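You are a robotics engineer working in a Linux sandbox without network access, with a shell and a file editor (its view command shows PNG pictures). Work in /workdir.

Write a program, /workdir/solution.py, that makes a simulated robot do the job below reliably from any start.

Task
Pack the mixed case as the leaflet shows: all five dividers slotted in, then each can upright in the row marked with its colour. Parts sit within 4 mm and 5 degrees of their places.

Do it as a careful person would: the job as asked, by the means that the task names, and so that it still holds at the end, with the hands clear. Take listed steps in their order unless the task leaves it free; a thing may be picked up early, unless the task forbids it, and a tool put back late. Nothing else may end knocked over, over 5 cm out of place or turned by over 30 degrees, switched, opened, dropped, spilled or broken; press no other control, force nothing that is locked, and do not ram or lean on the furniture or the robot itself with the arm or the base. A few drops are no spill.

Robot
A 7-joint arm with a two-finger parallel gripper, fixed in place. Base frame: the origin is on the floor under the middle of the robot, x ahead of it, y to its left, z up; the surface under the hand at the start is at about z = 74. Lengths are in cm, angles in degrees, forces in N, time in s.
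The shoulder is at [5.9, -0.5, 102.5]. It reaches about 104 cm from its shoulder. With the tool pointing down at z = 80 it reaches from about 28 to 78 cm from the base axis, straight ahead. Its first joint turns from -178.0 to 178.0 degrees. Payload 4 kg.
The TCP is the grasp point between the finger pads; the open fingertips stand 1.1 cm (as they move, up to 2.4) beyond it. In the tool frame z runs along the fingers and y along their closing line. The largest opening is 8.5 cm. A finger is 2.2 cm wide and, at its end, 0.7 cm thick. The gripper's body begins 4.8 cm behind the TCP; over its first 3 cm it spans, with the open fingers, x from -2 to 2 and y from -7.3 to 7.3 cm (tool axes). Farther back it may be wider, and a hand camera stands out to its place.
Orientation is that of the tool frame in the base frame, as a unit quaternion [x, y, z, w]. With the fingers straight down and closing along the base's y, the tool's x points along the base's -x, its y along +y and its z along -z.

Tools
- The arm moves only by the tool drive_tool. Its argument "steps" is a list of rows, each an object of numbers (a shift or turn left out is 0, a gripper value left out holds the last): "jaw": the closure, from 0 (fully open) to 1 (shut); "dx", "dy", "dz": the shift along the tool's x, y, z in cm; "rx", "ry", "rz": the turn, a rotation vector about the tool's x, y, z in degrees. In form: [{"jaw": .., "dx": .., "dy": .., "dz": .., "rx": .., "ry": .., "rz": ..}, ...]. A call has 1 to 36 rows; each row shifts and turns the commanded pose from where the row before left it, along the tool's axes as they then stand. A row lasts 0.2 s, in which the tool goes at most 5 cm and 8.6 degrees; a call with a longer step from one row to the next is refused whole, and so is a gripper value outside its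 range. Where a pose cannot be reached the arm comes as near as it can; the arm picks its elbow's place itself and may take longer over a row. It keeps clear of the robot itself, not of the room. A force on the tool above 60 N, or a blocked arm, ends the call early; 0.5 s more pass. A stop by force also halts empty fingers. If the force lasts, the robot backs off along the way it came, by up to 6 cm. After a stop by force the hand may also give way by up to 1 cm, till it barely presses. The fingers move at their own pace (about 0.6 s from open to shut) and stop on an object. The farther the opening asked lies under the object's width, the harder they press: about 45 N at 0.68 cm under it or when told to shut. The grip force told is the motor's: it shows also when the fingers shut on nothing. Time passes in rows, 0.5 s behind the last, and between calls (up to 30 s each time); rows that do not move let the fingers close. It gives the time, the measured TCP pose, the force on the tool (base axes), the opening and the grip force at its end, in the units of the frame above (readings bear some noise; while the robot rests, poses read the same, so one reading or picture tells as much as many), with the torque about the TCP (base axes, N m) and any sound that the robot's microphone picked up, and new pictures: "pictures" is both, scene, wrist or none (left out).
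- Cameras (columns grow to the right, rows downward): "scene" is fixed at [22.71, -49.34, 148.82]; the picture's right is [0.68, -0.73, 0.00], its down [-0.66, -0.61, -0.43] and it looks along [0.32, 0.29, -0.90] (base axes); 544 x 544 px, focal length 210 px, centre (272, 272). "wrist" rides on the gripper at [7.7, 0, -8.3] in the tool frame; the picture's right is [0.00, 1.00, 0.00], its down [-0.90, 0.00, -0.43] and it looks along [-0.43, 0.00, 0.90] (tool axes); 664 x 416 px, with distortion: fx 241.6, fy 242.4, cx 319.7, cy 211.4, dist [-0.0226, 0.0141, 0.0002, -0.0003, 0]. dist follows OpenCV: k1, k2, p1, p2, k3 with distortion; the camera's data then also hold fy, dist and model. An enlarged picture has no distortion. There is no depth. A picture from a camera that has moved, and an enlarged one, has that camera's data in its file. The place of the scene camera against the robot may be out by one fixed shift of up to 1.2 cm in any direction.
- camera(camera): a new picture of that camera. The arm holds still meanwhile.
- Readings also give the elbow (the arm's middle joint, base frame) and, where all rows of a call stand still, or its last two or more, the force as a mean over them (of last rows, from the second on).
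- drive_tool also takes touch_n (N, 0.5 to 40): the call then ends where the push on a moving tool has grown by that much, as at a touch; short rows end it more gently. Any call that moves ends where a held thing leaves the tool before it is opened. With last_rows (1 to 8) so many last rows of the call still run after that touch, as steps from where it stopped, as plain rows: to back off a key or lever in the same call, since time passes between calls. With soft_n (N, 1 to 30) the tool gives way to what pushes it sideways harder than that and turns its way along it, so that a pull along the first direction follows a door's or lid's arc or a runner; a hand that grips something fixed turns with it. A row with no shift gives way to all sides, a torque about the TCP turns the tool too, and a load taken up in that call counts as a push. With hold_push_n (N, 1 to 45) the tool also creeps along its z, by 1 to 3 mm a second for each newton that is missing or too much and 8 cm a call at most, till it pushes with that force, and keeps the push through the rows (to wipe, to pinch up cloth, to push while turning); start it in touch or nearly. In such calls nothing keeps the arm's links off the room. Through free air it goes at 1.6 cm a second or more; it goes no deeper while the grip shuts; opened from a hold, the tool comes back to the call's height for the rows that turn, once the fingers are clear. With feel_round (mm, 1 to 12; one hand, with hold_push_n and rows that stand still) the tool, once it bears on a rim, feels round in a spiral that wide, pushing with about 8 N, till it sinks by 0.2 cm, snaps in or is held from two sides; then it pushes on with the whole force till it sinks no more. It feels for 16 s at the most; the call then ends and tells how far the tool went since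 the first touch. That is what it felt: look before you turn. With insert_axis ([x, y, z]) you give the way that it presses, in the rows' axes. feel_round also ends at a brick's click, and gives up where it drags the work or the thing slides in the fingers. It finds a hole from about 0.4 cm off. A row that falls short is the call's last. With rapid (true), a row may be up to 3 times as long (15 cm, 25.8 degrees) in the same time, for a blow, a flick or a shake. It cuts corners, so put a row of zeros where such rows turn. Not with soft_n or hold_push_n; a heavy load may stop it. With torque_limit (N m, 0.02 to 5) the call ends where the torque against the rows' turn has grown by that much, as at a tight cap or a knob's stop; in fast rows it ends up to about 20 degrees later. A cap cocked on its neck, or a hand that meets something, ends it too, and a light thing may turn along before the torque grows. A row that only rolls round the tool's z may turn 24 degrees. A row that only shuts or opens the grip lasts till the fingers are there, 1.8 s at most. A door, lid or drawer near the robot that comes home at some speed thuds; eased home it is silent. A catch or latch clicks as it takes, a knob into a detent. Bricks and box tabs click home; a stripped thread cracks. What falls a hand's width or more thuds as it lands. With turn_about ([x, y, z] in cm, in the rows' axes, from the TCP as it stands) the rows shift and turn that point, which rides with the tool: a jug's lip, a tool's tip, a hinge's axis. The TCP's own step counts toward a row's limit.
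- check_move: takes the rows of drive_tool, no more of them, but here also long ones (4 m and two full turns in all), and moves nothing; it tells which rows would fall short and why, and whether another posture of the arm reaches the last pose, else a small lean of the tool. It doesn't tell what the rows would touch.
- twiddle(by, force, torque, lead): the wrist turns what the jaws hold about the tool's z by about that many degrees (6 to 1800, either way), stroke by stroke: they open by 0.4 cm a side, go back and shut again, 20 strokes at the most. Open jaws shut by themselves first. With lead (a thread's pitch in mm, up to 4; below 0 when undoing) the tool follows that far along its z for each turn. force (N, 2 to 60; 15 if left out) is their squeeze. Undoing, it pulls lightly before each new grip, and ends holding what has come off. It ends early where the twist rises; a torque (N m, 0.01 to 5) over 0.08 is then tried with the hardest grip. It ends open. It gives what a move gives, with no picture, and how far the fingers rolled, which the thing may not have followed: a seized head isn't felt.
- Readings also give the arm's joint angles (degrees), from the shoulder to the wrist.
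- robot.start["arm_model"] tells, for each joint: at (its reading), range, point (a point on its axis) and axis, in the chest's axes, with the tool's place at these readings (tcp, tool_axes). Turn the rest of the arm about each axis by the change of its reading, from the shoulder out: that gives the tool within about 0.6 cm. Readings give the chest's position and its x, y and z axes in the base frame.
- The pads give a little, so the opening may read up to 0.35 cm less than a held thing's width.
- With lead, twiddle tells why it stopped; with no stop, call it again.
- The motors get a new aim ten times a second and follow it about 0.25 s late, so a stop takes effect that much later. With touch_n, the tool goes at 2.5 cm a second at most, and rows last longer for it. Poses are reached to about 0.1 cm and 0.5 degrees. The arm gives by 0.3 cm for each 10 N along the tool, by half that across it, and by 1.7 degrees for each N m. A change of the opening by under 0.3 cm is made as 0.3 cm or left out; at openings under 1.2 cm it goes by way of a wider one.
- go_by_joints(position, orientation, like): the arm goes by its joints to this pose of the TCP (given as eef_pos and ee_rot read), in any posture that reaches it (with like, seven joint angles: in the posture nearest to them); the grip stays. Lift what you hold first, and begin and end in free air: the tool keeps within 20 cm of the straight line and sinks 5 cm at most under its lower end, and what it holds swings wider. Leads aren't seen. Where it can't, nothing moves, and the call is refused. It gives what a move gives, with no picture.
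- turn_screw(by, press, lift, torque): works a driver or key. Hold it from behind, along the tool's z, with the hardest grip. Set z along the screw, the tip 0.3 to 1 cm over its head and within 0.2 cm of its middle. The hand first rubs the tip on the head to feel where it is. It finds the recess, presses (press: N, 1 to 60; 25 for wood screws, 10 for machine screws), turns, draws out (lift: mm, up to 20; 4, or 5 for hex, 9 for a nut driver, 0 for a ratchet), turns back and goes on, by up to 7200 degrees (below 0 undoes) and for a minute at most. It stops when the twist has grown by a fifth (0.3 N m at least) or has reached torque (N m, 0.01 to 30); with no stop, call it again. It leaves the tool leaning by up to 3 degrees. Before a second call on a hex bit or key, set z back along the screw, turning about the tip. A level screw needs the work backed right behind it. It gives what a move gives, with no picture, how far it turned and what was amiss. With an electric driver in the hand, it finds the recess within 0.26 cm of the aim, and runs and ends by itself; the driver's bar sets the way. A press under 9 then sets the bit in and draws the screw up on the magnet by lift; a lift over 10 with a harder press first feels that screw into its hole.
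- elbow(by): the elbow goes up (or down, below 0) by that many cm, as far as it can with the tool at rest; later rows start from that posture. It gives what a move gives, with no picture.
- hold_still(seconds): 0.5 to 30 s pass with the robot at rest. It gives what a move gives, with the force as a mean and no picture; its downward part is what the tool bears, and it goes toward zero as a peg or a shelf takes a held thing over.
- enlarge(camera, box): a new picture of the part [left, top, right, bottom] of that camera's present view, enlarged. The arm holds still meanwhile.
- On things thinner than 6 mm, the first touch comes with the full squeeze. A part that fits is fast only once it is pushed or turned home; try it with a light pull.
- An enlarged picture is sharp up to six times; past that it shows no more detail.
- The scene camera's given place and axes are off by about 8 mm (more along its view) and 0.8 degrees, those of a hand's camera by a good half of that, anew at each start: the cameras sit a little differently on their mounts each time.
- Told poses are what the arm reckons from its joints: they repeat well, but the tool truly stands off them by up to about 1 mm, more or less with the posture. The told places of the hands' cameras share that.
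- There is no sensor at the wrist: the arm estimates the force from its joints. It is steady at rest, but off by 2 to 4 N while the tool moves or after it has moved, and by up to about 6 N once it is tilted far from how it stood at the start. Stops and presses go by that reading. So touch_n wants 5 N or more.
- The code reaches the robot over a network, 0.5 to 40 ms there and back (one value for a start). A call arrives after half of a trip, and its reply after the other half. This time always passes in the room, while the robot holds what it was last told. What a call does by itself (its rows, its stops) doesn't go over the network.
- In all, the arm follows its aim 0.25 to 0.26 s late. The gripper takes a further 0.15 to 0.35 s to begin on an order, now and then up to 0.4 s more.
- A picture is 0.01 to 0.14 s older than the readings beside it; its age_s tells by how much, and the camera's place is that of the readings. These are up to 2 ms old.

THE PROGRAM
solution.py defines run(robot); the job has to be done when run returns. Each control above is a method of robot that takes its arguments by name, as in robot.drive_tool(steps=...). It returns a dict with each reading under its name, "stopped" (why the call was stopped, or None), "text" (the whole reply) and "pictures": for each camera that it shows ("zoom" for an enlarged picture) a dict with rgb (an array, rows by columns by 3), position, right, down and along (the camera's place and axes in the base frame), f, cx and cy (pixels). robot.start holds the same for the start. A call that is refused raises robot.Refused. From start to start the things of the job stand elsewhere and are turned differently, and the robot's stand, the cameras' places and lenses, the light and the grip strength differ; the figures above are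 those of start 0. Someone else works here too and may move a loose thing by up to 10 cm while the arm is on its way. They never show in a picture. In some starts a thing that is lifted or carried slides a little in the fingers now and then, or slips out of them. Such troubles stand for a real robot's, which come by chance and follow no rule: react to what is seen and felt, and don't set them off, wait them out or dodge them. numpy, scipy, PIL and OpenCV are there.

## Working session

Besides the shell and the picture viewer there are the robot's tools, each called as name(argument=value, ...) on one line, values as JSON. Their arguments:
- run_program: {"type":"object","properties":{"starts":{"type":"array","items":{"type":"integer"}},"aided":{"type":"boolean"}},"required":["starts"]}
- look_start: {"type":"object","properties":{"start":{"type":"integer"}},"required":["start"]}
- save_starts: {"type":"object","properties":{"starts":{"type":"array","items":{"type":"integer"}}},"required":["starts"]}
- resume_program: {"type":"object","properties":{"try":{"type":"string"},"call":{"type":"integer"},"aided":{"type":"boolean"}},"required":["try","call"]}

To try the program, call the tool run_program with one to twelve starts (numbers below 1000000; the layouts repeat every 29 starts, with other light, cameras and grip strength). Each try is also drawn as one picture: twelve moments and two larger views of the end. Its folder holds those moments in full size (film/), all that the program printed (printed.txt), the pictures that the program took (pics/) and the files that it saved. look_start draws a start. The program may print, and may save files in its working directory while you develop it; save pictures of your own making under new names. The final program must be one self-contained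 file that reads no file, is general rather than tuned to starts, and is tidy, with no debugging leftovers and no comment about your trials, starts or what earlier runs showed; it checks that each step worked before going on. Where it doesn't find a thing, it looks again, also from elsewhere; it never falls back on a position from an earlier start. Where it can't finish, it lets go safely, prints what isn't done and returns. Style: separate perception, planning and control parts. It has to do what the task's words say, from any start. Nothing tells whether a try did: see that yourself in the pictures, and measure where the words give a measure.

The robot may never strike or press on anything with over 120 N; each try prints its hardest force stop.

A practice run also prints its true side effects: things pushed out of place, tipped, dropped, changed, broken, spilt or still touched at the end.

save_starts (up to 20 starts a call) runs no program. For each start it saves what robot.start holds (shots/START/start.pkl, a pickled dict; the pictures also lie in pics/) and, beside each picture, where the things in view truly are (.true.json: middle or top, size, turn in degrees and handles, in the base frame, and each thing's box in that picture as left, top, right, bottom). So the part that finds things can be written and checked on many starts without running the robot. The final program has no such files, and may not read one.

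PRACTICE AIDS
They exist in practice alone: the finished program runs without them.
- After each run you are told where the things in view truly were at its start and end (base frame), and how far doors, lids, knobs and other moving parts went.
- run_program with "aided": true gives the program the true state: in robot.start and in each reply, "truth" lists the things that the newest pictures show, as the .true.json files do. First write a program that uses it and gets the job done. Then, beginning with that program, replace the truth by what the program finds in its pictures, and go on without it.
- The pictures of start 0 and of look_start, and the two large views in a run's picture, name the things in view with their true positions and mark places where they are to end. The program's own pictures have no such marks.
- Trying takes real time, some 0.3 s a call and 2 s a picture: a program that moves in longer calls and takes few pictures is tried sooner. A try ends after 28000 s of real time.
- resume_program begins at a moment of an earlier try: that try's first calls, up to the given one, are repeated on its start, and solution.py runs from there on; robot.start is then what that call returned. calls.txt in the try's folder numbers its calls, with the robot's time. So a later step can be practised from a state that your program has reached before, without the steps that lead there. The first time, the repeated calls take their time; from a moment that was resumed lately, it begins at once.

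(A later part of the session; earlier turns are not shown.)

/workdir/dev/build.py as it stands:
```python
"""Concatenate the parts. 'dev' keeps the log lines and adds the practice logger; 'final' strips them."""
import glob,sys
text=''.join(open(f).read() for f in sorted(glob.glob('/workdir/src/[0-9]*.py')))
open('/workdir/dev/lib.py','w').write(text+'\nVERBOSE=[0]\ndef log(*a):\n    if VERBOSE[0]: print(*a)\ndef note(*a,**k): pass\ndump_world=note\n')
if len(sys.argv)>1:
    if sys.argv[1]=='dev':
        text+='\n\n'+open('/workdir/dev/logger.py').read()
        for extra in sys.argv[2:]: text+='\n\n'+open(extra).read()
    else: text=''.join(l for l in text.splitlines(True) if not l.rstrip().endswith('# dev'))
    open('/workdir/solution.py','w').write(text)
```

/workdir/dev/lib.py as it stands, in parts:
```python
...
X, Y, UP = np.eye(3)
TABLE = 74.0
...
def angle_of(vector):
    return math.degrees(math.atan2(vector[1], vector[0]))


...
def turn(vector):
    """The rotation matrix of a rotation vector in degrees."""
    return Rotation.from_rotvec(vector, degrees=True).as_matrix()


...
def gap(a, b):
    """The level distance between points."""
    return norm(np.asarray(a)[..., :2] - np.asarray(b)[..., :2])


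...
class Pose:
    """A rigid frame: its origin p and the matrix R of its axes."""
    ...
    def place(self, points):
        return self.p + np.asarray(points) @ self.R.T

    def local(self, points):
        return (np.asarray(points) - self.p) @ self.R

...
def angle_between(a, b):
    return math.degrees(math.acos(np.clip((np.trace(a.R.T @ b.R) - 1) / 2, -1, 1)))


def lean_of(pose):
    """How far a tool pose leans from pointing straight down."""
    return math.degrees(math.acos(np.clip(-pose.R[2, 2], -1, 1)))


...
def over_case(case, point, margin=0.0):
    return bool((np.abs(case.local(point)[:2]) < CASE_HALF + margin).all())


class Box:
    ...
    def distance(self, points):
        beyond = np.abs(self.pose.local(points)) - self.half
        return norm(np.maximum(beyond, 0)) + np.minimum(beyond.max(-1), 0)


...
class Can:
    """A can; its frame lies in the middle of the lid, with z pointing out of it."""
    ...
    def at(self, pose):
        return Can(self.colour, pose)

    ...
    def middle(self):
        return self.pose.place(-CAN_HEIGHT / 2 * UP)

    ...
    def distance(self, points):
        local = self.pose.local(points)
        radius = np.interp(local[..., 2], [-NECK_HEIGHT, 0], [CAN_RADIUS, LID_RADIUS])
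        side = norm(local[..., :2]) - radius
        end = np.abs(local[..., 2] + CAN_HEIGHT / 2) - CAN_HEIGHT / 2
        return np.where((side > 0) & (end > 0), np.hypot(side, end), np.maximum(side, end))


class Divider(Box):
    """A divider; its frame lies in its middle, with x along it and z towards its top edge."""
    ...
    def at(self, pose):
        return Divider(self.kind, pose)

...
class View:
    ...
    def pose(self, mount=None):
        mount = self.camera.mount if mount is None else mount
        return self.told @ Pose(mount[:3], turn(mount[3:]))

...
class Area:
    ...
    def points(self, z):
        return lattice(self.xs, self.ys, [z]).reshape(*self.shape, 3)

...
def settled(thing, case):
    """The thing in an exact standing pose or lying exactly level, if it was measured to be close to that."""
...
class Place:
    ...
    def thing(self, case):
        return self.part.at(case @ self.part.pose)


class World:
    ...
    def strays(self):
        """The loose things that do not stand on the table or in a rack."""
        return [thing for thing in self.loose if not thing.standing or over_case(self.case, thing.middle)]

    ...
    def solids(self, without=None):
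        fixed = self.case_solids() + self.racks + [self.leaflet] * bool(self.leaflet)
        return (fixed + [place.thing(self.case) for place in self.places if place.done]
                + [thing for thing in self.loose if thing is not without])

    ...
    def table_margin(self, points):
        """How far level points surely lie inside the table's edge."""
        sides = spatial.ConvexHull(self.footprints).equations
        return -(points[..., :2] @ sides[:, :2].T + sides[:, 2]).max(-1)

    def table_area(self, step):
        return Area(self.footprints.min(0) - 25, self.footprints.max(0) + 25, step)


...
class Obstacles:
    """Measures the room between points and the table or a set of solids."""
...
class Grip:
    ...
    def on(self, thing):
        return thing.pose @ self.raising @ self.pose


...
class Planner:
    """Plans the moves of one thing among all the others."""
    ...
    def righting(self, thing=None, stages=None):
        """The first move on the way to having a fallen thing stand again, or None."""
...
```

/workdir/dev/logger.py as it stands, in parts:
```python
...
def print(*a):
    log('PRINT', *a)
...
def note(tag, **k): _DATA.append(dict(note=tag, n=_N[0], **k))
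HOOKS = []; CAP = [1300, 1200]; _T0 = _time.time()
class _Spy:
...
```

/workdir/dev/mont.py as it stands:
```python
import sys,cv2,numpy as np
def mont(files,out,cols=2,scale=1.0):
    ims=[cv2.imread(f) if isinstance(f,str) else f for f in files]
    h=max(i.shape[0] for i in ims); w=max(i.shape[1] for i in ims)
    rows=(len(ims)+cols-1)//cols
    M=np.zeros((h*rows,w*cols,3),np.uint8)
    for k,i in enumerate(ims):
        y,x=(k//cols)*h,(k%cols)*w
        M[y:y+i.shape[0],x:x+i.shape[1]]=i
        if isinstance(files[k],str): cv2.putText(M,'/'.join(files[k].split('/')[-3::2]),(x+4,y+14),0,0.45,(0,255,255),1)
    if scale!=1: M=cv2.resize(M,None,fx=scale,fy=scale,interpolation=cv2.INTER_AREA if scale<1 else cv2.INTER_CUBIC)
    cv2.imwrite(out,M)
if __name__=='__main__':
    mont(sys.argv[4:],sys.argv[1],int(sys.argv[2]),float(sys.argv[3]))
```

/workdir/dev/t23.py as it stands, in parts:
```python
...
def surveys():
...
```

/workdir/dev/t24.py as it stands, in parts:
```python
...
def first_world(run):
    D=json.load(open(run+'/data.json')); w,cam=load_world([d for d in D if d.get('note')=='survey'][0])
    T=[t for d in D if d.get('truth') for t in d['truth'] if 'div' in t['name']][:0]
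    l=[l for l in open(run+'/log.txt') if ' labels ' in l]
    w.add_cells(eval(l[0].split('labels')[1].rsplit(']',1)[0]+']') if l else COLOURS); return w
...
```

```bash
cd /workdir; sed -n 1,360p src/10_perception.py
```

```text
# =============================================================================
# Perception
# =============================================================================

class Camera:
    """What is learnt about the wrist camera: the error of its mount and its colour cast."""

    def __init__(self):
        self.mount = np.zeros(6)
        self.gains = np.ones(3, np.float32)


class View:
    """One picture of the wrist camera, with the parts that the hand hides blanked out."""

    def __init__(self, picture, camera, tool, width, held=None):
        self.camera = camera
        self.rgb = np.asarray(picture["rgb"], np.float32)
        u, _, v = np.linalg.svd(np.column_stack([picture[k] for k in ("right", "down", "along")]))
        self.told = Pose(picture["position"], u @ v)
        self.focal = np.array([picture["f"], picture.get("fy", picture["f"])])
        self.centre = np.array([picture["cx"], picture["cy"]]) - 0.5
        self.dist = np.array(picture.get("dist", np.zeros(5)), float)
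        self.layers = {}
        self.unmasked = self.rgb.copy()  # dev
        hidden = self.silhouette(tool.place(lattice([-2, 2], [-3, 3], [-4.8, -7])))
        for link, side in itertools.product(finger_links(width), (-1, 1)):
            hidden |= self.silhouette(tool.place(np.vstack(link) * [1, side, 1]))
        if held is not None:
            hidden |= self.silhouette(held)
        self.rgb[cv2.dilate(hidden, np.ones((17, 17), np.uint8)) > 0] = np.nan

    def pose(self, mount=None):
        mount = self.camera.mount if mount is None else mount
        return self.told @ Pose(mount[:3], turn(mount[3:]))

    def project(self, points):
        """Pixels of points; those outside the lens's field come out far off the picture."""
        local = self.pose().local(points)
        depth = np.maximum(local[..., 2], 1e-3)
        a, b = local[..., 0] / depth, local[..., 1] / depth
        r2 = a * a + b * b
        k1, k2, p1, p2 = self.dist[:4]
        bounded = np.minimum(r2, 3.0)
        gain = 1 + k1 * bounded + k2 * bounded ** 2
        pixels = np.stack([a * gain + 2 * p1 * a * b + p2 * (bounded + 2 * a * a),
                           b * gain + p1 * (bounded + 2 * b * b) + 2 * p2 * a * b], -1)
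        return np.clip(pixels * self.focal + self.centre, -8000, 8000).astype(np.float32)

    def silhouette(self, points):
        mask = np.zeros(self.rgb.shape[:2], np.uint8)
        points = points[self.pose().local(points)[:, 2] > 0.5]
        if len(points) > 2:
            cv2.fillConvexPoly(mask, cv2.convexHull(self.project(points).round().astype(np.int32)), 1)
        return mask

    def lookup(self, image, points):
        """The values of an image of this view at points in space; NaN where they are not seen."""
        pixels = self.project(points).reshape(-1, 2)
        count = len(pixels)
        pixels = np.resize(pixels, (count // 1024 + 1, 1024, 2))
        values = cv2.remap(image, pixels, None, cv2.INTER_LINEAR, borderValue=(np.nan,) * 4)
        return values.reshape(-1, *image.shape[2:])[:count].reshape(points.shape[:-1] + image.shape[2:])

    def colours(self, points):
        return self.lookup(self.rgb, points) * self.camera.gains

    def layer(self, material):
        """How much each pixel looks like a material, from 0 to 1."""
        if not self.layers:
            self.layers = materials(cv2.GaussianBlur(self.rgb, (3, 3), 0.7) * self.camera.gains)
        return self.layers[material]

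    def shows(self, material, points):
        return self.lookup(self.layer(material), points)

    def sees_past(self, points, things):
        """Which points are not behind one of the things."""
        eye = self.pose().p
        rays = points[:, None] + np.linspace(0.02, 0.6, 24)[:, None] * (eye - points)[:, None]
        clear = np.ones(len(points), bool)
        for thing in things:
            clear &= thing.distance(rays).min(1) > 0.3
        return clear

    def reproject(self, points, mount):
        """Where points seen at their heights would lie with another camera mount."""
        rays = self.pose().local(points)
        pose = self.pose(mount)
        rays = rays @ pose.R.T
        return pose.p + rays * ((points[:, 2] - pose.p[2]) / rays[:, 2])[:, None]


def mean_seen(values, axis=0, least=1):
    """The mean of the values that are not NaN; NaN where there are too few."""
    seen = np.isfinite(values)
    count = seen.sum(axis)
    return np.where(count >= least, np.where(seen, values, 0).sum(axis) / np.maximum(count, 1), np.nan)


def ramp(values, low, high):
    return np.clip((values - low) / (high - low), 0, 1)


def materials(rgb):
    """For each material of the job, how much every pixel of a white-balanced picture looks like it."""
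    hue, saturation, value = cv2.split(cv2.cvtColor(np.nan_to_num(rgb), cv2.COLOR_RGB2HSV))

    def tint(middle, spread):
        return ramp(np.abs(wrap(hue - middle)), spread + 6, spread)

    table = tint(214, 10) * ramp(saturation, 0.14, 0.2) * ramp(saturation, 0.48, 0.4)
    light = value / (np.median(value[table > 0.8]) if (table > 0.8).sum() > 2000 else 90)
    layers = {"orange": tint(22, 11) * ramp(saturation, 0.55, 0.66),
              "blue": tint(219, 11) * ramp(saturation, 0.42, 0.54),
              "red": tint(-6, 11) * ramp(saturation, 0.4, 0.54),
              "black": ramp(light, 0.85, 0.6) * ramp(saturation, 0.5, 0.35) * (1 - 0.8 * table),
              "metal": ramp(saturation, 0.22, 0.13) * ramp(light, 0.45, 0.7),
              "card": tint(31, 7) * ramp(saturation, 0.2, 0.3) * ramp(saturation, 0.68, 0.58),
              "table": table}
    return {name: (layer + 0 * rgb[..., 0]).astype(np.float32) for name, layer in layers.items()}


def whiteness(colours):
    """High for white things, low for the bluish table and for brown or coloured things."""
    return np.minimum(colours[..., 0], 1.6 * colours[..., 2]) + 10


def soften(errors, scale):
    """Errors whose squares grow only slowly past a scale, so that outliers do not sway a fit."""
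    return np.sign(errors) * scale * np.sqrt(np.log1p((errors / scale) ** 2))


def peak_offsets(response, offsets):
    """The place and height of the peak in each row; the height is 0 for rows not wholly seen."""
    seen = np.isfinite(response).all(1)
    response = np.nan_to_num(response)
    index = response.argmax(1)
    seen &= (index > 0) & (index < len(offsets) - 1)
    index = np.clip(index, 1, len(offsets) - 2)
    left, middle, right = (response[np.arange(len(index)), index + k] for k in (-1, 0, 1))
    fraction = 0.5 * (right - left) / np.maximum(2 * middle - left - right, 1e-9)
    return offsets[index] + np.clip(fraction, -1, 1) * (offsets[1] - offsets[0]), middle * seen


def peaks(scores, spacing, least=0.0):
    """The indices of the local maxima above a least score, best first."""
    found = np.argwhere((scores == ndimage.maximum_filter(scores, spacing)) & (scores > least))
    return found[np.argsort(-scores[tuple(found.T)])]


class Area:
    """A level grid of places to search."""

    def __init__(self, low, high, step):
        self.low, self.step = np.array(low[:2], float), step
        self.xs, self.ys = (np.arange(a, b, step) for a, b in zip(low[:2], high[:2]))
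        self.shape = len(self.xs), len(self.ys)

    @classmethod
    def around(cls, point, reach, step):
        return cls(point[:2] - reach, point[:2] + reach, step)

    def points(self, z):
        return lattice(self.xs, self.ys, [z]).reshape(*self.shape, 3)

    def point(self, index):
        return self.low + self.step * np.array(index)


# ---- The case and the leaflet ------------------------------------------------

def search_white_outline(views, area, points, normals, yaws):
    """The best few level poses of an outline with white inside it, as pairs of score and pose."""
    probes = np.stack([points - 0.2 * normals, points + 0.8 * normals], 1)
    margin = gap(probes, np.zeros(2)).max() + 1
    wide = Area(area.low - margin, area.point(area.shape) + margin, area.step)
    images = [np.log(whiteness(cv2.GaussianBlur(view.rgb, (3, 3), 0.8))) for view in views]
    layers = {z: mean_seen(np.array([view.lookup(image, wide.points(z)) for view, image in zip(views, images)]))
              for z in np.unique(probes[..., 2].round(1))}

    def window(probe):
        i, j = np.round((probe[:2] + margin) / area.step).astype(int)
        return layers[probe[2].round(1)][i:i + area.shape[0], j:j + area.shape[1]]

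    scores = np.array([sum(np.nan_to_num(np.clip(window(inner) - window(outer), -0.2, 0.4))
                           for inner, outer in probes @ turn(yaw * UP).T) for yaw in yaws]) / len(points)
    return [(scores[k, i, j], level(*area.point((i, j)), 0, yaws[k])) for k, i, j in peaks(scores, 7)[:5]]


def rim_outline(step):
    """Points on the outer edge of the case's rim, apart from the handles, and their normals."""
    along = np.arange(-14.0, 14.01, step)
    across = np.array([v for v in np.arange(-10.5, 10.51, step) if abs(v) > 5.7])
    points, normals = [], []
    for side in (-1, 1):
        points += [lattice(along, [side * CASE_HALF[1]], [RIM]), lattice([side * CASE_HALF[0]], across, [RIM])]
        normals += [np.tile(side * Y, (len(along), 1)), np.tile(side * X, (len(across), 1))]
    return np.vstack(points), np.vstack(normals)


def measure_rim(view, case, reach, things):
    """Rim edges near their places: as seen, in the case's frame, their normals, and those of all in view."""
    points, normals = rim_outline(0.5)
    wanted = ((case.local(view.pose().p) - points) * normals).sum(1) < 0.3
    wanted &= view.sees_past(case.place(points + 0.4 * normals), things)
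    points, normals = points[wanted], normals[wanted]
    offsets = np.arange(-reach - 0.3, reach + 0.3, 0.04)
    profiles = whiteness(view.colours(case.place(points[:, None] + offsets[:, None] * normals[:, None])))
    slopes = -ndimage.gaussian_filter1d(profiles, 2.0, order=1, mode="nearest") / 0.04
    found, strength = peak_offsets(slopes / profiles.mean(1, keepdims=True), offsets)
    good = strength > 0.5
    seen = case.place(points + found[:, None] * normals)
    return seen[good], points[good], normals[good], normals[np.isfinite(profiles).all(1)]


def measure_lids(views, case, cans):
    """The lids of packed cans as seen and in the case's frame, and how many should have been seen."""
    seen, model, visible = [], [], 0
    for view, can in itertools.product(views, cans):
        expected = case.place(can.pose.p)
        if lid_in_view(view, expected):
            visible += 1
            lid, contrast = centre_lid(view, expected)
            if contrast > 0.22:
                seen.append(lid)
                model.append(can.pose.p)
    return np.reshape(seen, (-1, 3)), np.reshape(model, (-1, 3)), visible


def fit_case(views, case, packed=(), others=(), calibrate=False):
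    """Refine the case's pose on its rim and on the lids of its cans, and if asked the camera's mount.

    The packed cans are given in the case's frame. Gives the pose, the share of the visible
    features that bear it out, and whether these are enough to fix it.
    """
    camera = views[0].camera
    lids, cells, lids_visible = measure_lids(views, case, packed)
    for reach in (1.5, 0.8, 0.4, 0.3) if calibrate else (0.9, 0.3):
        things = [can.at(case @ can.pose) for can in packed] + list(others)
        edges = [measure_rim(view, case, reach, things) for view in views]
        model, normals, in_view = (np.vstack([edge[k] for edge in edges]) for k in (1, 2, 3))
        start = np.r_[case.p[:2], case.yaw, camera.mount if calibrate else []]

        def misfit(x):
            pose = level(x[0], x[1], 0, x[2])
            seen = [view.reproject(edge[0], x[3:]) if calibrate else edge[0] for view, edge in zip(views, edges)]
            errors = np.r_[((pose.local(np.vstack(seen)) - model) * normals).sum(1),
                           0.5 * np.tile((pose.local(lids) - cells)[:, :2].ravel(), 4)]
            return np.r_[soften(errors, reach / 5), 0.05 * (x[:3] - start[:3]), 0.6 * reach * x[3:]]

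        fit = optimize.least_squares(misfit, start)
        case = level(fit.x[0], fit.x[1], 0, fit.x[2])
        if calibrate:
            camera.mount = fit.x[3:]
    on_rim = np.abs(fit.fun[:len(model)]) < soften(0.12, reach / 5)
    found = np.abs(normals[on_rim, :2]).sum(0) + 10 * (gap(case.local(lids), cells) < 0.45).sum()
    expected = np.abs(in_view[:, :2]).sum(0) + 10 * lids_visible
    log("  case", case.p[:2], round(case.yaw, 2), "found", found, "of", expected, "lids", lids_visible)  # dev
    return case, ((found + 6) / (expected + 6)).min(), found.min() >= 8


def find_case(views, area, yaws, packed=(), calibrate=False):
    """Search an area for the case and give its pose, or None."""
    camera = views[0].camera
    mount, best = camera.mount, (0.5, None, camera.mount)
    for _, guess in search_white_outline(views, area, *rim_outline(1.75), yaws):
        camera.mount = mount
        pose, share, fixed = fit_case(views, guess, packed, calibrate=calibrate)
        if fixed and share > best[0]:
            best = share, pose, camera.mount
    camera.mount = best[2]
    return best[1]


def case_agreement(view, case, packed, others):
    """The share of the case's rim, its dividers' edges and its cans' tops that a view shows as expected."""
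    rim, normals = rim_outline(1.5)
    probes = [("metal", case.place(rim - CASE_WALL / 2 * normals))]
    packed = [part.at(case @ part.pose) for part in packed]
    for thing in packed:
        if isinstance(thing, Divider):
            probes.append(("card", thing.pose.place(thing.outline[thing.outline[:, 2] > 0])))
        else:
            probes.append(("metal", thing.pose.place(circle(1.7, 8))))
            probes.append((thing.colour, thing.pose.place(circle(3.15, 12, -1.1))))
    cans = [thing.at(thing.pose.shifted(-1.8 * UP)) for thing in packed if isinstance(thing, Can)] + list(others)
    shown = np.concatenate([view.shows(material, points)[view.sees_past(points, cans)] for material, points in probes])
    return (np.nansum(shown > 0.3) + 5) / (np.isfinite(shown).sum() + 5)


def case_in_place(view, case, packed, others):
    """Whether a view bears out the case, with its packed parts, better at its pose than close by."""
    beside = np.mean([case_agreement(view, case.shifted(shift), packed, others) for shift in circle(1.5, 6)])
    log("  case in place", round(case_agreement(view, case, packed, others) - beside, 2))  # dev
    return case_agreement(view, case, packed, others) > beside + 0.14


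def balance_white(views, case):
    """Take the floor of the empty case as neutral."""
    floor = case.place(lattice(np.arange(-8, 9, 2), np.arange(-6, 7, 2), [TABLE + CASE_FLOOR]))
    white = np.nanmedian([view.lookup(view.rgb, floor) for view in views], (0, 1))
    views[0].camera.gains = (white.mean() / white).astype(np.float32)


def search_leaflet(views, area):
    """The leaflet as a solid, or None."""
    slope = math.cos(math.radians(LEAFLET_LEAN)) * UP + math.sin(math.radians(LEAFLET_LEAN)) * X
    points = [TABLE * UP + y * Y for y in np.linspace(-19, 19, 12)]
    normals = [-slope] * 12
    for side, height in itertools.product((-1, 1), (3, 7, 11, 15, 19)):
        points.append(TABLE * UP + side * LEAFLET_HALF[0] * Y + height * slope)
        normals.append(side * Y)
    found = search_white_outline(views, area, np.array(points), np.array(normals), np.arange(-20, 21, 2))
    if not found or found[0][0] < 0.12:
        return None
    sheet = Pose(TABLE * UP + LEAFLET_HALF[1] * slope, np.column_stack([Y, slope, np.cross(Y, slope)]))
    return Box(found[0][1] @ sheet, [*LEAFLET_HALF + 0.5, 1.0], COLOURS + ["card"])


# ---- Standing cans -----------------------------------------------------------

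def lid_evidence(view, area, z):
    """How much each place of a level area looks like the middle of a lid: a grey disc within rings."""
    points = area.points(z)
    colours = np.log(view.colours(points) + 10)
    seen = np.isfinite(colours[..., 0]).astype(np.float32)
    du, dv = (np.nan_to_num(ndimage.gaussian_filter(colours, (0.7, 0.7, 0), order=order)) / area.step
              for order in ((1, 0, 0), (0, 1, 0)))
    energy = (du ** 2 + dv ** 2).sum(-1) + 0.15
    reach = round(3.0 / area.step)
    u, v = area.step * np.mgrid[-reach:reach + 1, -reach:reach + 1]
    radius, double = np.hypot(u, v), 2 * np.arctan2(v, u)
    ring, disc = (radius > 2.1) & (radius < 2.95), radius < 1.9

    def gather(image, weights, shape):
        return cv2.filter2D(image, -1, (weights * shape / shape.sum()).astype(np.float32),
                            borderType=cv2.BORDER_CONSTANT)

    roundness = (gather((du ** 2 - dv ** 2).sum(-1) / energy, np.cos(double), ring)
                 + gather(2 * (du * dv).sum(-1) / energy, np.sin(double), ring))
    grey = gather(np.nan_to_num(view.shows("metal", points)), 1, disc)
    return np.where(gather(seen, 1, ring) > 0.9, roundness * grey, np.nan)


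def rim_contrast(view, image, centres, spokes):
    """How much brighter than its surroundings a lid's rim would be round each centre, in the spokes' plane."""
    brightness = np.log(image.min(-1) + 10)
    inner, rim, outer = (view.lookup(brightness, centres[:, None] + radius * spokes) for radius in (2.37, 2.62, 2.87))
    return np.nan_to_num(np.clip(rim - inner, -0.3, 0.3) + np.clip(rim - outer, -0.3, 0.3)).mean(1)


def centre_lid(view, point):
    """The middle of the level lid near a point, from the bright ring of its rim, and that ring's contrast."""
    for reach, step in ((0.6, 0.1), (0.1, 0.025)):
        shifts = np.arange(-reach, reach + step / 2, step)
        centres = point + lattice(shifts, shifts, [0])
        contrast = rim_contrast(view, view.rgb, centres, circle(1, 48))
```

```bash
cd /workdir; sed -n 361,700p src/10_perception.py
```

```text
        point = centres[contrast.argmax()]
    return point, contrast.max()


def lid_in_view(view, point):
    """Whether a lid at a point would show whole, and from near and steeply enough to be made out."""
    sight = view.pose().p - point
    return norm(sight) < min(42, 1.55 * sight[2]) and np.isfinite(view.colours(point + circle(3.3, 12))).all()


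def paint_of(views, lid):
    """For each colour, the share of the shoulder under a lid that shows it."""
    shares, weights = [], []
    for view in views:
        towards = view.pose().p - lid
        shoulder = np.array([lid + radius * heading(angle_of(towards) + side) - drop * UP
                             for radius, drop in ((3.0, 0.7), (3.15, 1.2)) for side in range(-60, 61, 15)])
        share = np.array([mean_seen(view.shows(colour, shoulder), least=6) for colour in COLOURS])
        shares.append(np.nan_to_num(share))
        weights.append(np.isfinite(share[0]) * np.clip(gap(towards, 0 * UP) / towards[2], 0.05, 0.5) + 1e-6)
    return np.average(shares, 0, weights)


def find_lids(views, area, case):
    """The lids of the cans that stand on the table or in the case, each with the paint seen under it."""
    points = area.points(LID + CASE_FLOOR / 2)
    evidence = np.array([lid_evidence(view, area, LID + CASE_FLOOR / 2) for view in views])
    weights = np.isfinite(evidence) * np.array([norm(points - view.pose().p) ** -4 for view in views])
    score = (np.nan_to_num(evidence) * weights).sum(0) / np.maximum(weights.sum(0), 1e-20)
    lids = []
    for i, j in peaks(score, round(8 / area.step), 0.28):
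        guess = np.r_[points[i, j, :2], LID + CASE_FLOOR * over_case(case, points[i, j])]
        lid, contrast = centre_lid(views[weights[:, i, j].argmax()], guess)
        paint = paint_of([view for view, weight in zip(views, weights[:, i, j]) if weight > 0], lid)
        if score[i, j] + contrast > 0.8 or (paint.max() > 0.4 and score[i, j] + contrast + paint.max() > 1.05):
            lids.append((lid, paint))
    return lids


def name_cans(lids, colours):
    """Cans for the lids, sharing out the colours that are left by the paint seen under each."""
    shares = np.reshape([[paint[COLOURS.index(colour)] for colour in colours] for _, paint in lids],
                        (len(lids), len(colours)))
    return [Can(colours[k], Pose(lids[n][0])) for n, k in zip(*optimize.linear_sum_assignment(-shares))]


def read_labels(views, case, things):
    """The colour marked on the walls for each row of the case, or None if they are not made out."""
    votes = np.full((len(views), 2, len(ROWS), len(COLOURS)), np.nan)
    for (k, view), (n, side), (row, u) in itertools.product(enumerate(views), enumerate((-1, 1)), enumerate(ROWS)):
        eye = case.local(view.pose().p)
        if side * eye[1] - CASE_HALF[1] > 0.25 * (eye[2] - RIM):
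            patch = case.place(lattice(u + np.arange(-2, 2.1), [side * CASE_HALF[1]], RIM - np.array([1.9, 2.6])))
            patch = patch[view.sees_past(patch, things)]
            votes[k, n, row] = [mean_seen(view.shows(colour, patch), least=4) for colour in COLOURS]
    votes = np.nan_to_num(mean_seen(votes.reshape(-1, len(ROWS), len(COLOURS))))
    rows, colours = optimize.linear_sum_assignment(-votes)
    return [COLOURS[k] for k in colours] if (votes[rows, colours] > 0.45).sum() >= 3 else None


# ---- Standing dividers -------------------------------------------------------

def warmth(colours):
    return np.log((colours[..., 0] + 10) / (colours[..., 2] + 10))


def brownness(colours):
    return ramp(warmth(colours), -0.05, 0.15) * ramp(warmth(colours), 1.0, 0.8)


def standing_out(middle, *sides):
    """How much a colour looks like a divider's top edge: browner or lighter than those at its sides."""
    lighter = np.log((middle[..., 0] + 10) / (np.max(sides, 0)[..., 0] + 10))
    browner = warmth(middle) - warmth(np.array(sides)).max(0)
    return brownness(middle) * np.tanh(np.maximum(0, np.maximum(lighter / 0.25, browner / 0.3)))


def edge_evidence(near, middle, far, slant):
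    """How much three colours in a row look like a top edge; at a slant its near side is the divider's face."""
    return standing_out(middle, near, far) * (1 - slant) + standing_out(middle, far) * slant


def slot_evidence(near, middle, far, slant):
    """How much three colours in a row look like a slot in a rack: darker than the wood at its sides."""
    darker = np.log((np.minimum(near[..., 0], far[..., 0]) + 10) / (middle[..., 0] + 10))
    return np.minimum(brownness(near), brownness(far)) * np.tanh(np.maximum(darker, 0) / 0.6) * (1 - slant)


def line_evidence(views, line, stations, offsets, evidence):
    """For each view, the evidence at stations along a level frame's x axis and at offsets across it."""
    responses = []
    for view in views:
        eye = line.local(view.pose().p)
        strips = [view.colours(line.place(lattice(stations, offsets + math.copysign(0.4, eye[1]) * side, [0])))
                  for side in (1, 0, -1)]
        responses.append(evidence(*strips, 0.7 * ramp(abs(eye[1]) / eye[2], 0.08, 0.2)))
    return np.reshape(responses, (len(views), len(stations), len(offsets)))


def trace_line(views, line, half_length, evidence=edge_evidence):
    """Refine a level frame whose x axis lies near a top edge or a slot; gives it and the share seen."""
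    stations, offsets = np.arange(-half_length, half_length + 0.01, 0.25), np.arange(-0.8, 0.81, 0.04)
    for _ in range(2):
        response = mean_seen(line_evidence(views, line, stations, offsets, evidence))
        response = ndimage.gaussian_filter1d(response, 2.5, mode="nearest")
        found, strength = peak_offsets(response, offsets)
        fit = optimize.least_squares(lambda x: strength * (x[0] + x[1] * stations - found), [0, 0],
                                     loss="cauchy", f_scale=0.06)
        line = line @ level(0, fit.x[0], 0, math.degrees(math.atan(fit.x[1])))
    close = (strength > 0.2) & (np.abs(fit.x[0] + fit.x[1] * stations - found) < 0.15)
    return line, close.sum() / max(20, np.isfinite(response).all(1).sum())


def measure_divider(views, line, least_sharpness):
    """The standing divider whose top edge lies near a frame's x axis and ends sharply enough, or None."""
    line, share = trace_line(views, line, 10)
    step = 0.05
    stations = np.arange(-22, 22, step)
    cover = mean_seen(line_evidence(views, line, stations, np.zeros(1), edge_evidence))[:, 0]
    covered = np.cumsum(np.nan_to_num(np.clip(cover / max(np.nanmedian(cover[np.abs(stations) < 8]), 0.2), 0, 1) - 0.5)) * step
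    points = line.place(lattice(stations, [-0.6, 0, 0.6], [0])).reshape(-1, 3, 3)
    left, middle, right = np.clip(warmth(np.moveaxis([view.colours(points) for view in views], 2, 0)), -0.5, 0.6)
    presence = mean_seen(middle - np.minimum(left, right))
    rise = np.nan_to_num(ndimage.gaussian_filter1d(presence, 7, order=1, mode="nearest")) / step
    options = []
    for kind, chamfers in itertools.product(DIVIDER_LENGTH, np.arange(0.2, 1.4, 0.1)):
        span = round((DIVIDER_LENGTH[kind] - chamfers) / step)
        ends = np.sqrt(np.maximum(rise[:-span], 0) * np.maximum(-rise[span:], 0))
        score = ends + 0.3 * (covered[span:] - covered[:-span])
        best = score.argmax()
        options.append((score[best], ends[best], kind, stations[best] + span * step / 2))
    _, sharpness, kind, centre = max(options)
    STAT.append((line, share, sharpness, np.diff(sorted(max(o[0] for o in options if o[2] == k) for k in DIVIDER_LENGTH))[0])) if "STAT" in globals() else None  # dev
    if share < 0.7 or sharpness < least_sharpness:
        return None
    line, _ = trace_line(views, line @ Pose(centre * X), DIVIDER_LENGTH[kind] / 2 - 1)
    return Divider(kind, line.shifted(-DIVIDER_HEIGHT / 2 * UP))


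def edge_in_place(view, divider):
    """Whether a view shows the far side of a divider's top edge where it should be; None if it cannot tell."""
    far = -np.sign(divider.pose.local(view.pose().p)[1])
    stations, offsets = np.arange(1.5 - divider.half[0], divider.half[0] - 1.5, 0.25), np.arange(-0.8, 0.81, 0.04)
    points = lattice(stations, far * (offsets + DIVIDER_THICKNESS / 2), [DIVIDER_HEIGHT / 2])
    colours = view.colours(divider.pose.place(points)).reshape(len(stations), -1, 3)
    falls = [np.maximum(-ndimage.gaussian_filter1d(values, 2.0, order=1, mode="nearest") / 0.04, 0)
             for values in (warmth(colours), np.log(colours[..., 0] + 10))]
    found, strength = peak_offsets(sum(falls) * ramp(warmth(colours), 0.0, 0.2), offsets)
    seen = np.isfinite(colours).all((1, 2))
    close = (strength > 0.4) & (np.abs(found) < 0.25)
    halves = [close[half & seen].mean() for half in (stations < 0, stations > 0) if (half & seen).sum() > 12]
    log("  seated?", np.round(halves, 2), round(np.median(found[seen]), 2) if seen.any() else None)  # dev
    return min(halves) > 0.35 if len(halves) == 2 else None


def is_seated(views, divider):
    """Whether the views, from more than one side, bear out a divider in its place."""
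    verdicts = [edge_in_place(view, divider) for view in views]
    return verdicts.count(True) >= max(2, 3 * verdicts.count(False) + 1)


def find_standing_dividers(views, area, yaws):
    """The dividers that stand in their racks within an area."""
    points = area.points(RACKED_TOP)
    mosaic = mean_seen(np.array([view.colours(points) for view in views])).astype(np.float32)
    reach = round(10 / area.step)
    score, direction = np.zeros(area.shape), np.zeros(area.shape)
    for yaw in yaws:
        side = np.round(0.55 * heading(yaw + 90)[:2] / area.step).astype(int)
        left, right = np.roll(mosaic, side, (0, 1)), np.roll(mosaic, -side, (0, 1))
        evidence = np.maximum(edge_evidence(left, mosaic, right, 0.3), edge_evidence(right, mosaic, left, 0.3))
        end = np.round(reach * heading(yaw)[1::-1]).astype(int)
        kernel = cv2.line(np.zeros((2 * reach + 1,) * 2, np.float32), reach - end, reach + end, 1)
        total = cv2.filter2D(np.nan_to_num(evidence), -1, kernel / kernel.sum(), borderType=cv2.BORDER_CONSTANT)
        direction[total > score] = yaw
        score = np.maximum(score, total)
    dividers = []
    for i, j in peaks(score, round(2.5 / area.step), 0.22)[:40]:
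        if all(divider.distance(points[i, j]) > 1.5 for divider in dividers):
            divider = measure_divider(views, level(*points[i, j], direction[i, j]), 0.05)
            if divider and all(other.distance(divider.pose.p) > 1.5 for other in dividers):
                dividers.append(divider)
    return dividers


# ---- Parts in any pose -------------------------------------------------------

def outline_probes(part, eyes, band):
    """Points just inside and just outside a part's outline as seen from the eyes, in its own frame."""
    if isinstance(part, Divider):
        x, _, z = part.half
        rings = [np.vstack([lattice(np.linspace(1.5 - x, x - 1.5, 12), [0], [-z - shift, z + shift]),
                            lattice([-x - shift, x + shift], [0], np.linspace(1 - z, z - 1, 6))])
                 for shift in (-band, band)]
        return np.array(rings)[:, None]
    front = eyes * [1, 1, 0] / gap(eyes, 0 * UP)[:, None]
    axes = np.stack([front, np.cross(UP, front), np.broadcast_to(UP, front.shape)], 1)
    arc = np.array([3.0 * heading(angle) for angle in np.linspace(-50, 50, 6)])
    rings = [np.vstack([lattice([0], (CAN_RADIUS + shift) * np.array([-1, 1]), np.linspace(-2, -14, 9)),
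                        arc + (shift - 0.4) * UP, arc - (shift + CAN_HEIGHT - 0.4) * UP]) for shift in (-band, band)]
    return np.array(rings)[:, None] @ axes


class Search:
    """Looks for a part in what the views show of its material beyond the solids that are known."""

    def __init__(self, views, part, solids):
        self.views, self.part, self.random = views, part, np.random.default_rng(0)
        self.centre = part.pose.local(part.middle)
        self.images = [self.unexplained(view, solids) for view in views]
        self.solids, self.corner, self.room = solids, None, None

    def map_room(self, point):
        """Tabulate the distance to the known solids round a point, in steps of 1 cm."""
        self.corner = np.r_[point[:2] - 20, TABLE]
        grid = self.corner + lattice(range(41), range(41), range(28))
        distances = [solid.distance(grid) for solid in self.solids if solid.distance(point) < 24]
        self.room = np.min(distances + [grid[:, 2] - TABLE], 0).reshape(41, 41, 28)

    def unexplained(self, view, solids):
        """A picture that is positive where the part shows, negative where it cannot be and else zero."""
        image = np.max([view.layer(material) for material in self.part.materials], 0) - 0.5
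        cover, alike = np.zeros((2, *image.shape), np.uint8)
        for solid in solids:
            corners = solid.pose.place(solid.outline)
            if corners[:, 2].max() > TABLE + 1:
                mask = alike if set(solid.materials) & set(self.part.materials) else cover
                mask |= view.silhouette(corners)
        image[cover > 0] = np.maximum(image[cover > 0], -0.2)
        image[cv2.dilate(alike, np.ones((5, 5), np.uint8)) > 0] = 0
        return np.nan_to_num(image)

    def scores(self, middles, axes, band):
        """How well the views bear out the outline of the part in each of many poses, from -1 to 1."""
        total, origins = 0, middles - axes @ self.centre
        for view, image in zip(self.views, self.images):
            eyes = np.einsum("ni,nij->nj", view.pose().p - origins, axes)
            points = origins[:, None] + outline_probes(self.part, eyes, band) @ axes.swapaxes(1, 2)
            inner, outer = np.nan_to_num(view.lookup(image, points)).mean(-1)
            total = total + inner - outer
        lowest = (axes[:, 2] @ self.part.outline.T).min(1) + origins[:, 2]
        core = origins[:, None] + self.part.core @ axes.swapaxes(1, 2) - self.corner
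        room = ndimage.map_coordinates(self.room, np.moveaxis(core, -1, 0), order=1, mode="nearest").min(1)
        overlap = np.maximum(TABLE - lowest, 0) + np.maximum(self.part.girth - 0.5 - room, 0)
        return total / len(self.views) - 0.2 * overlap

    def scatter(self, middles, axes, size, count):
        """Random poses round each given one, which move its outline by about the given size."""
        levers = np.array([4.0, 11.0, 11.0] if isinstance(self.part, Divider) else [6.0, 6.0, np.inf])
        steps = size * self.random.normal(size=(2, len(middles), count, 3))
        return middles[:, None] + steps[0], steps[1] / levers

    def climb(self, middles, axes, spread):
        """Improve each of the poses step by step; gives the best one's score and the part in that pose."""
        rows = np.arange(len(middles))[:, None]
        for size in np.geomspace(spread, 0.05, 32):
            places, turns = self.scatter(middles, axes, size, 64)
            turned = np.repeat(axes, 64, 0) @ Rotation.from_rotvec(turns.reshape(-1, 3)).as_matrix()
            scores = self.scores(places.reshape(-1, 3), turned, np.clip(size, 0.25, 1.5))
            best = np.argsort(-scores.reshape(len(middles), -1))[:, :6]
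            middles = places[rows, best].mean(1)
            axes = axes @ Rotation.from_rotvec(turns[rows, best].mean(1)).as_matrix()
        scores = self.scores(middles, axes, 0.5)
        k = scores.argmax()
        return scores[k], self.part.at(Pose(middles[k] - axes[k] @ self.centre, axes[k]))

    def near(self, point, start=None):
        """The best pose near a point, in any orientation; a pose to start from may be given too."""
        self.map_room(point)
        middles = point + self.random.normal(size=(4000, 3)) * [3, 3, 1.5]
        axes = Rotation.random(4000, self.random).as_matrix()
        best = np.argsort(-self.scores(middles, axes, 1.5))[:8]
        middles, axes = middles[best], axes[best]
        if start:
            middles[-2:], axes[-2:] = start.place(self.centre), start.R
        return self.climb(middles, axes, 1.5)

    def anywhere(self, area):
        """The likeliest poses within an area with their scores, best first."""
        points = np.stack([area.points(z) for z in np.arange(TABLE + 0.5, TABLE + 23, 1.5)], 2)
        votes = [view.lookup(cv2.GaussianBlur(image, (0, 0), 4), points)
                 for view, image in zip(self.views, self.images)]
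        votes = np.nansum(votes, 0) / (np.isfinite(votes).sum(0) + 2)
        found = [self.near(points[tuple(index)]) for index in peaks(ndimage.gaussian_filter(votes, 1), 9, 0.02)[:4]]
        return sorted(found, key=lambda entry: -entry[0])


def notch_evidence(views, divider):
    """How much the divider shows notches where it should have them."""
    places, side = NOTCHES[divider.kind]
    points = lattice(places, [0], side * np.linspace(0.6, 3.3, 8))
    points = divider.pose.place(points[:, None] + np.outer(np.linspace(-0.9, 0.9, 19), X))
    contrasts = []
    for view in views:
        strips = np.log(view.colours(points) + 10)
        changes = norm(strips[:, 5:14] - (strips[:, :1] + strips[:, -1:]) / 2)
        contrasts.append(mean_seen(np.minimum(changes, 0.5)).max())
    return np.nan_to_num(mean_seen(np.array(contrasts)))


def tab_evidence(views, can):
    """How much the end of a can where its lid should be shows a rim and a tab; None if no view faces it."""
    sights = [can.pose.local(view.pose().p) for view in views]
    facing = [(sight[2] / norm(sight), view) for sight, view in zip(sights, views)]
    cosine, view = max(facing, key=lambda entry: entry[0])
    if cosine < 0.4:
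        return None
    shifts = np.arange(-0.6, 0.61, 0.1)
    centres = can.pose.place(lattice(shifts, shifts, [0]))
    return rim_contrast(view, view.rgb, centres, circle(1, 48) @ can.pose.R.T).max()


def right_way_up(views, thing):
    """The thing or its flipped twin, whichever the notches or the lid bear out."""
    twins = thing, thing.flipped()
    if isinstance(thing, Divider):
        return max(twins, key=lambda twin: notch_evidence(views, twin))
    evidence = [tab_evidence(views, twin) for twin in twins]
    log("  ends", evidence)  # dev
    return twins[np.argmax([0.15 if value is None else value for value in evidence])]


def settled(thing, case):
    """The thing in an exact standing pose or lying exactly level, if it was measured to be close to that."""
    (x, y, z), upright = thing.pose.p, thing.pose.R[2, 2]
    if isinstance(thing, Can):
        height = LID + CASE_FLOOR * over_case(case, thing.middle)
        return thing.at(level(x, y, height)) if upright > 0.992 and abs(z - height) < 0.7 else thing
    if abs(thing.pose.R[2, 1]) > 0.9988:
        tilt = np.cross(thing.pose.R[:, 1], UP * np.sign(thing.pose.R[2, 1]))
        return thing.at(turned_about(thing.pose, thing.middle, np.degrees(tilt)))
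    height = RACKED_TOP - DIVIDER_HEIGHT / 2
    if upright > 0.993 and abs(thing.pose.R[2, 0]) < 0.04 and abs(z - height) < 0.5 and not over_case(case, thing.middle):
        return thing.at(level(*thing.top_edge.p[:2], height, thing.pose.yaw))
    return thing
```

```bash
cd /workdir; cat dev/data.py; cat > dev/t15.py <<'EOF'
"""Offline planner test: fallen parts in worlds from recorded surveys."""
from t24 import *
def world_from(run,ndone=0):
    w=first_world('/workdir/runs/'+run)
    for pl in w.places[:ndone]:
        pl.done=True; w.loose.remove([t for t in w.loose if t.name==pl.part.name][0])
    return w
def say(m):
    g=m.grip; t=g.on(m.thing); e=m.pose@g.pose
    return 'w%.1f op%.1f gr%d ra%d L%d>%d %s up%s rk%d'%(g.width,g.opening,g.grazing,angle_between(g.raising,Pose()),lean_of(t),lean_of(e),m.thing.at(m.pose).middle.round(),m.pose.R[2].round(1),m.target.rack is not None)
def chain(w,thing,label):
    out=[]; t0=time.time()
    for k in range(5):
        if thing not in w.strays(): out.append('OK'); break
        m=Planner(w,thing).righting()
        if not m: out.append('NONE'); break
        out.append(say(m)); w.loose.remove(thing); thing=thing.at(m.pose); thing=settled(thing,w.case); w.loose.append(thing)
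    print(label,'%.1fs'%(time.time()-t0),*out,sep=' | ',flush=True); w.loose.remove(thing)
def trial(w,thing,label):
    old=[t for t in w.loose if t.name==thing.name][0]; w.loose.remove(old); w.loose.append(thing)
    chain(w,thing,label); w.loose.append(old)
def free_pose(w,thing,rng,z,R,near=None):
    ob=Obstacles(w.solids())
    G=w.table_area(1.0).points(TABLE).reshape(-1,3); G=G[w.table_margin(G)>0,:2]
    if near is not None: G=G[gap(G,near)<22]
    for _ in range(3000):
        p=G[rng.integers(len(G))]; A=turn(rng.uniform(0,360)*UP)@R
        t=thing.at(Pose(np.r_[p,z]-A@thing.pose.local(thing.middle),A))
        P=t.pose.place(t.outline)
        if min(s.distance(P).min() for s in ob.solids)>0.1 and not over_case(w.case,t.middle): return t
if __name__=='__main__':
  rng=np.random.default_rng(int(sys.argv[1]))
  for run in sys.argv[2:]:
    for k in range(3):
        w=world_from(run,5+4*k); c=[t for t in w.loose if isinstance(t,Can)][-1]
        t=free_pose(w,Can(c.colour,Pose()),rng,TABLE+3.3,turn(90*Y)); trial(w,t,'can %s yaw %d'%(t.middle.round(),angle_of(t.pose.R[:,2])))
    for kind,n in (('long',0),('long',1),('short',2),('short',4)):
        w=world_from(run,n)
        t=free_pose(w,Divider(kind,Pose()),rng,TABLE+0.15,turn(rng.choice([-90,90])*X),w.case.p)
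        if t: trial(w,t,'flat %s %s'%(kind,t.middle.round()))
EOF
export OMP_NUM_THREADS=1; (timeout 550 python3 dev/t15.py 0 019_start1 019_start2 019_start6 > /tmp/a.txt 2>&1 &  timeout 550 python3 dev/t15.py 1 019_start8 019_start12 019_start14 > /tmp/b.txt 2>&1; wait); cat /tmp/a.txt /tmp/b.txt | sed 's/\. / /g; s/  */ /g'
```

```text
import sys,glob,json,pickle,os,cv2,numpy as np,subprocess,time,warnings
subprocess.run([sys.executable,'/workdir/dev/build.py'])
sys.path.insert(0,'/workdir/dev')
from lib import *
from mont import mont
np.set_printoptions(suppress=True,precision=2,linewidth=200)
RUNS=[f'/workdir/runs/008_start{s}' for s in (1,5,8,11,14,16)]+['/workdir/runs/009_start3']+[f'/workdir/runs/010_start{s}' for s in (2,4,6,7,9,10,12,13)]
def picture(f):
    c=json.load(open(f[:-4]+'.json')); c['rgb']=cv2.imread(f)[...,::-1].copy(); return c
def shots(run):
    D=json.load(open(run+'/data.json')); F=sorted(glob.glob(run+'/pics/*wrist.png'))[1:]
    if '008' in run: D=[dict(d,eef_pos=d['eef'],ee_rot=d['rot']) for d in D if 'eef' in d]
    else: D=[dict(d,tag=d['tag'][4:]) for d in D if d['tag'].startswith('pic:')]
    assert len(D)==len(F),(run,len(D),len(F))
    for d,f in zip(D,F): d['file']=f
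    return D
def view(d,cam,held=None):
    v=View(picture(d['file']),cam,Pose(d['eef_pos'],Rotation.from_quat(d['ee_rot']).as_matrix()),d['width'],held); v.d=d; return v
def truth(d,name): return [t for t in d['truth'] if name in t['name']]
def bgr(im): return np.clip(np.nan_to_num(im),0,255).astype(np.uint8)[...,::-1].copy()
def dots(im,v,P,col=(0,255,0)):
    for q in v.project(np.asarray(P)): cv2.circle(im,(int(q[0]*16),int(q[1]*16)),16,col,-1,cv2.LINE_AA,4)
    return im
def cam_of(run):
    c=Camera(); c.mount,c.gains,case=pickle.load(open(run+'/cal.pkl','rb')); return c,level(*case)
def load(run):
    run=run if run.startswith('/') else '/workdir/runs/'+run
    D=json.load(open(run+'/data.json')); F=sorted(glob.glob(run+'/pics/*wrist.png'),key=lambda f:int(os.path.basename(f).split('_')[0]))
    for d in D:
        if 'pic' in d and d['pic']<len(F): d['file']=F[d['pic']]
    return D
def pic_at(D,n): return [d for d in D if d['n']==n and 'file' in d][0]
def tool_of(d): return Pose(d['eef_pos'],Rotation.from_quat(d['ee_rot']).as_matrix())
def pose_of(j): return Pose(j['p'],j['R'])
import re
def cam_new(run):
    """Camera of a run of the real program, from its log."""
    run=run if run.startswith('/') else '/workdir/runs/'+run
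    D=load(run); l=[l for l in open(run+'/log.txt') if ' survey ' in l][0]
    m=re.match(r'\s*(\d+) survey \[(.*?)\] (\S+) \[(.*?)\]',l); cam=Camera(); cam.mount=np.array(m[4].split(),float)
    case=level(*map(float,m[2].split()),0,float(m[3])); n=int(m[1])
    balance_white([view(d,cam) for d in D if 'file' in d and d['n']<=n][-5:],case)
    return D,cam,case
def thing_of(name,p):
    a,b=name.split(); return Can(a,pose_of(p)) if b=='can' else Divider(a,pose_of(p))
def load_world(d):
    w=World(); w.case=pose_of(d['case']); cam=Camera(); cam.mount=np.array(d['mount']); cam.gains=np.array(d['gains'],np.float32)
    if d['leaflet']: w.leaflet=Box(pose_of(d['leaflet']),[*LEAFLET_HALF+0.5,1.0],COLOURS+['card'])
    w.racks=[Rack(pose_of(p),n) for p,n in d['racks']]; w.loose=[thing_of(*t) for t in d['loose']]; w.footprints=np.array(d['footprints'])
    w.places=[]
    for name,p,done in d['places']: w.places.append(Place(thing_of(name,p))); w.places[-1].done=done
    return w,cam
can [37 8 77.] yaw -165 | 1.2s | NONE
can [33 21 77.] yaw 152 | 1.7s | w6.6 op8.5 gr0 ra0 L49>39 [34 18 82.] up[0 0 1.] rk0 | OK
can [ 30 -27 77.] yaw -118 | 2.4s | w6.6 op8.5 gr0 ra0 L39>50 [ 33 -36 82.] up[0 0 1.] rk0 | OK
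flat long [ 32 -10 74.] | 0.2s | NONE
flat long [ 31 -16 74.] | 0.2s | NONE
flat short [ 30 -14 74.] | 0.2s | NONE
flat short [ 31 -14 74.] | 0.2s | NONE
can [ 65 -35 77.] yaw -155 | 2.4s | w6.6 op8.5 gr0 ra0 L29>59 [ 65 -35 82.] up[0 0 1.] rk0 | OK
can [35 19 77.] yaw 44 | 1.9s | w6.6 op8.5 gr0 ra0 L40>50 [38 19 82.] up[0 0 1.] rk0 | OK
can [54 26 77.] yaw -21 | 2.0s | w6.6 op8.5 gr0 ra0 L29>59 [54 26 82.] up[0 0 1.] rk0 | OK
flat long [35 6 74.] | 0.2s | NONE
flat short [ 61 -28 74.] | 5.6s | w7.0 op8.5 gr1 ra0 L0>0 [ 46 -19 82.] up[ 0 -1 0.] rk0 | w7.0 op8.5 gr0 ra0 L34>55 [57 13 85.] up[1 0 0.] rk1 | w0.3 op2.4 gr0 ra0 L30>59 [ 43 -36 78.] up[0 0 1.] rk1 | OK
flat short [ 62 -26 74.] | 7.4s | w7.0 op8.5 gr1 ra0 L0>0 [ 48 -19 82.] up[0 1 0.] rk0 | w7.0 op8.5 gr0 ra0 L34>55 [ 45 -40 85.] up[1 0 0.] rk1 | w0.3 op2.4 gr0 ra0 L44>45 [ 45 -36 78.] up[0 0 1.] rk1 | OK
can [45 51 77.] yaw -100 | 1.5s | w6.6 op8.5 gr0 ra0 L33>59 [62 0 82.] up[0 0 1.] rk0 | OK
can [ 31 -24 77.] yaw -141 | 2.7s | w6.6 op8.5 gr0 ra0 L39>50 [ 35 -31 82.] up[0 0 1.] rk0 | OK
can [45 48 77.] yaw 2 | 1.6s | w6.6 op8.5 gr0 ra0 L29>59 [46 47 82.] up[0 0 1.] rk0 | OK
flat short [ 31 -21 74.] | 0.2s | NONE
flat short [63 -4 74.] | 4.2s | w7.0 op8.5 gr1 ra0 L0>0 [43 -2 82.] up[ 0 -1 0.] rk0 | w7.0 op8.5 gr0 ra0 L34>55 [ 50 -32 85.] up[-1 0 0.] rk1 | w0.3 op2.4 gr0 ra0 L45>45 [ 50 -32 78.] up[0 0 1.] rk1 | OK
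can [65 17 77.] yaw -162 | 1.8s | NONE
can [ 37 -49 77.] yaw -166 | 1.6s | w6.6 op8.5 gr0 ra0 L39>50 [ 67 -23 82.] up[0 0 1.] rk0 | OK
can [ 65 -23 77.] yaw -76 | 2.9s | w6.6 op8.5 gr0 ra0 L33>59 [ 66 -30 82.] up[0 0 1.] rk0 | OK
flat long [ 66 -13 74.] | 8.2s | NONE
flat long [ 65 -12 74.] | 3.5s | w7.0 op8.5 gr1 ra0 L0>0 [48 -2 82.] up[0 1 0.] rk0 | w7.0 op8.5 gr0 ra0 L34>55 [51 18 89.] up[-1 0 0.] rk1 | w0.3 op2.4 gr0 ra0 L59>29 [51 22 78.] up[0 0 1.] rk1 | OK
flat short [67 -9 74.] | 3.8s | w7.0 op8.5 gr1 ra0 L0>0 [49 -2 82.] up[0 1 0.] rk0 | w7.0 op8.5 gr0 ra0 L34>55 [51 22 85.] up[-1 0 0.] rk1 | w0.3 op2.4 gr0 ra0 L59>29 [48 22 78.] up[0 0 1.] rk1 | OK
flat short [ 66 -10 74.] | 8.9s | w7.0 op8.5 gr1 ra0 L0>0 [47 -2 82.] up[0 1 0.] rk0 | w7.0 op8.5 gr0 ra0 L34>55 [51 22 85.] up[-1 0 0.] rk1 | w0.3 op2.4 gr0 ra0 L59>29 [48 22 78.] up[0 0 1.] rk1 | OK
can [ 70 -21 77.] yaw 58 | 2.4s | w6.6 op8.5 gr0 ra0 L29>59 [ 40 -23 82.] up[0 0 1.] rk0 | OK
can [62 46 77.] yaw -122 | 1.7s | w6.6 op8.5 gr0 ra0 L29>59 [59 43 82.] up[0 0 1.] rk0 | OK
can [ 36 -37 77.] yaw 59 | 3.6s | w6.6 op8.5 gr0 ra0 L39>50 [ 40 -38 82.] up[0 0 1.] rk0 | OK
flat long [62 9 74.] | 0.3s | NONE
flat long [64 9 74.] | 5.1s | w7.0 op8.5 gr1 ra0 L0>0 [46 -1 82.] up[0 1 0.] rk0 | w7.0 op8.5 gr0 ra0 L34>55 [51 22 89.] up[-1 0 0.] rk1 | w0.3 op2.4 gr0 ra0 L59>30 [51 22 78.] up[0 0 1.] rk1 | OK
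flat short [67 5 74.] | 7.5s | w7.0 op8.5 gr1 ra0 L0>0 [47 -1 82.] up[ 0 -1 0.] rk0 | w7.0 op8.5 gr0 ra0 L34>55 [ 52 -26 85.] up[-1 0 0.] rk1 | w0.3 op2.4 gr0 ra0 L59>30 [51 18 78.] up[0 0 1.] rk1 | OK
flat short [65 7 74.] | 5.5s | w7.0 op8.5 gr1 ra0 L0>0 [47 -1 82.] up[ 0 -1 0.] rk0 | w7.0 op8.5 gr0 ra0 L34>55 [ 52 -29 85.] up[-1 0 0.] rk1 | w0.3 op2.4 gr0 ra0 L44>45 [ 52 -26 78.] up[0 0 1.] rk1 | OK
can [ 53 -62 77.] yaw 135 | 0.8s | NONE
can [46 22 77.] yaw 67 | 2.0s | w6.6 op8.5 gr0 ra0 L29>59 [47 22 82.] up[0 0 1.] rk0 | OK
can [ 56 -53 77.] yaw 43 | 5.2s | w6.6 op8.5 gr0 ra0 L15>0 [ 47 -56 77.] up[-1 0.3 0 ] rk0 | w6.6 op8.5 gr0 ra0 L29>59 [ 47 -56 82.] up[0 0 1.] rk0 | OK
flat long [28 2 74.] | 0.2s | NONE
flat short [26 -1 74.] | 0.2s | NONE
flat short [26 0 74.] | 0.2s | NONE
```

```bash
cd /workdir; sed -i 's/CAP = \[1300, 1200\]/CAP = [1800, 2400]/' dev/logger.py; python3 dev/build.py dev
```

```text
(no output)
```

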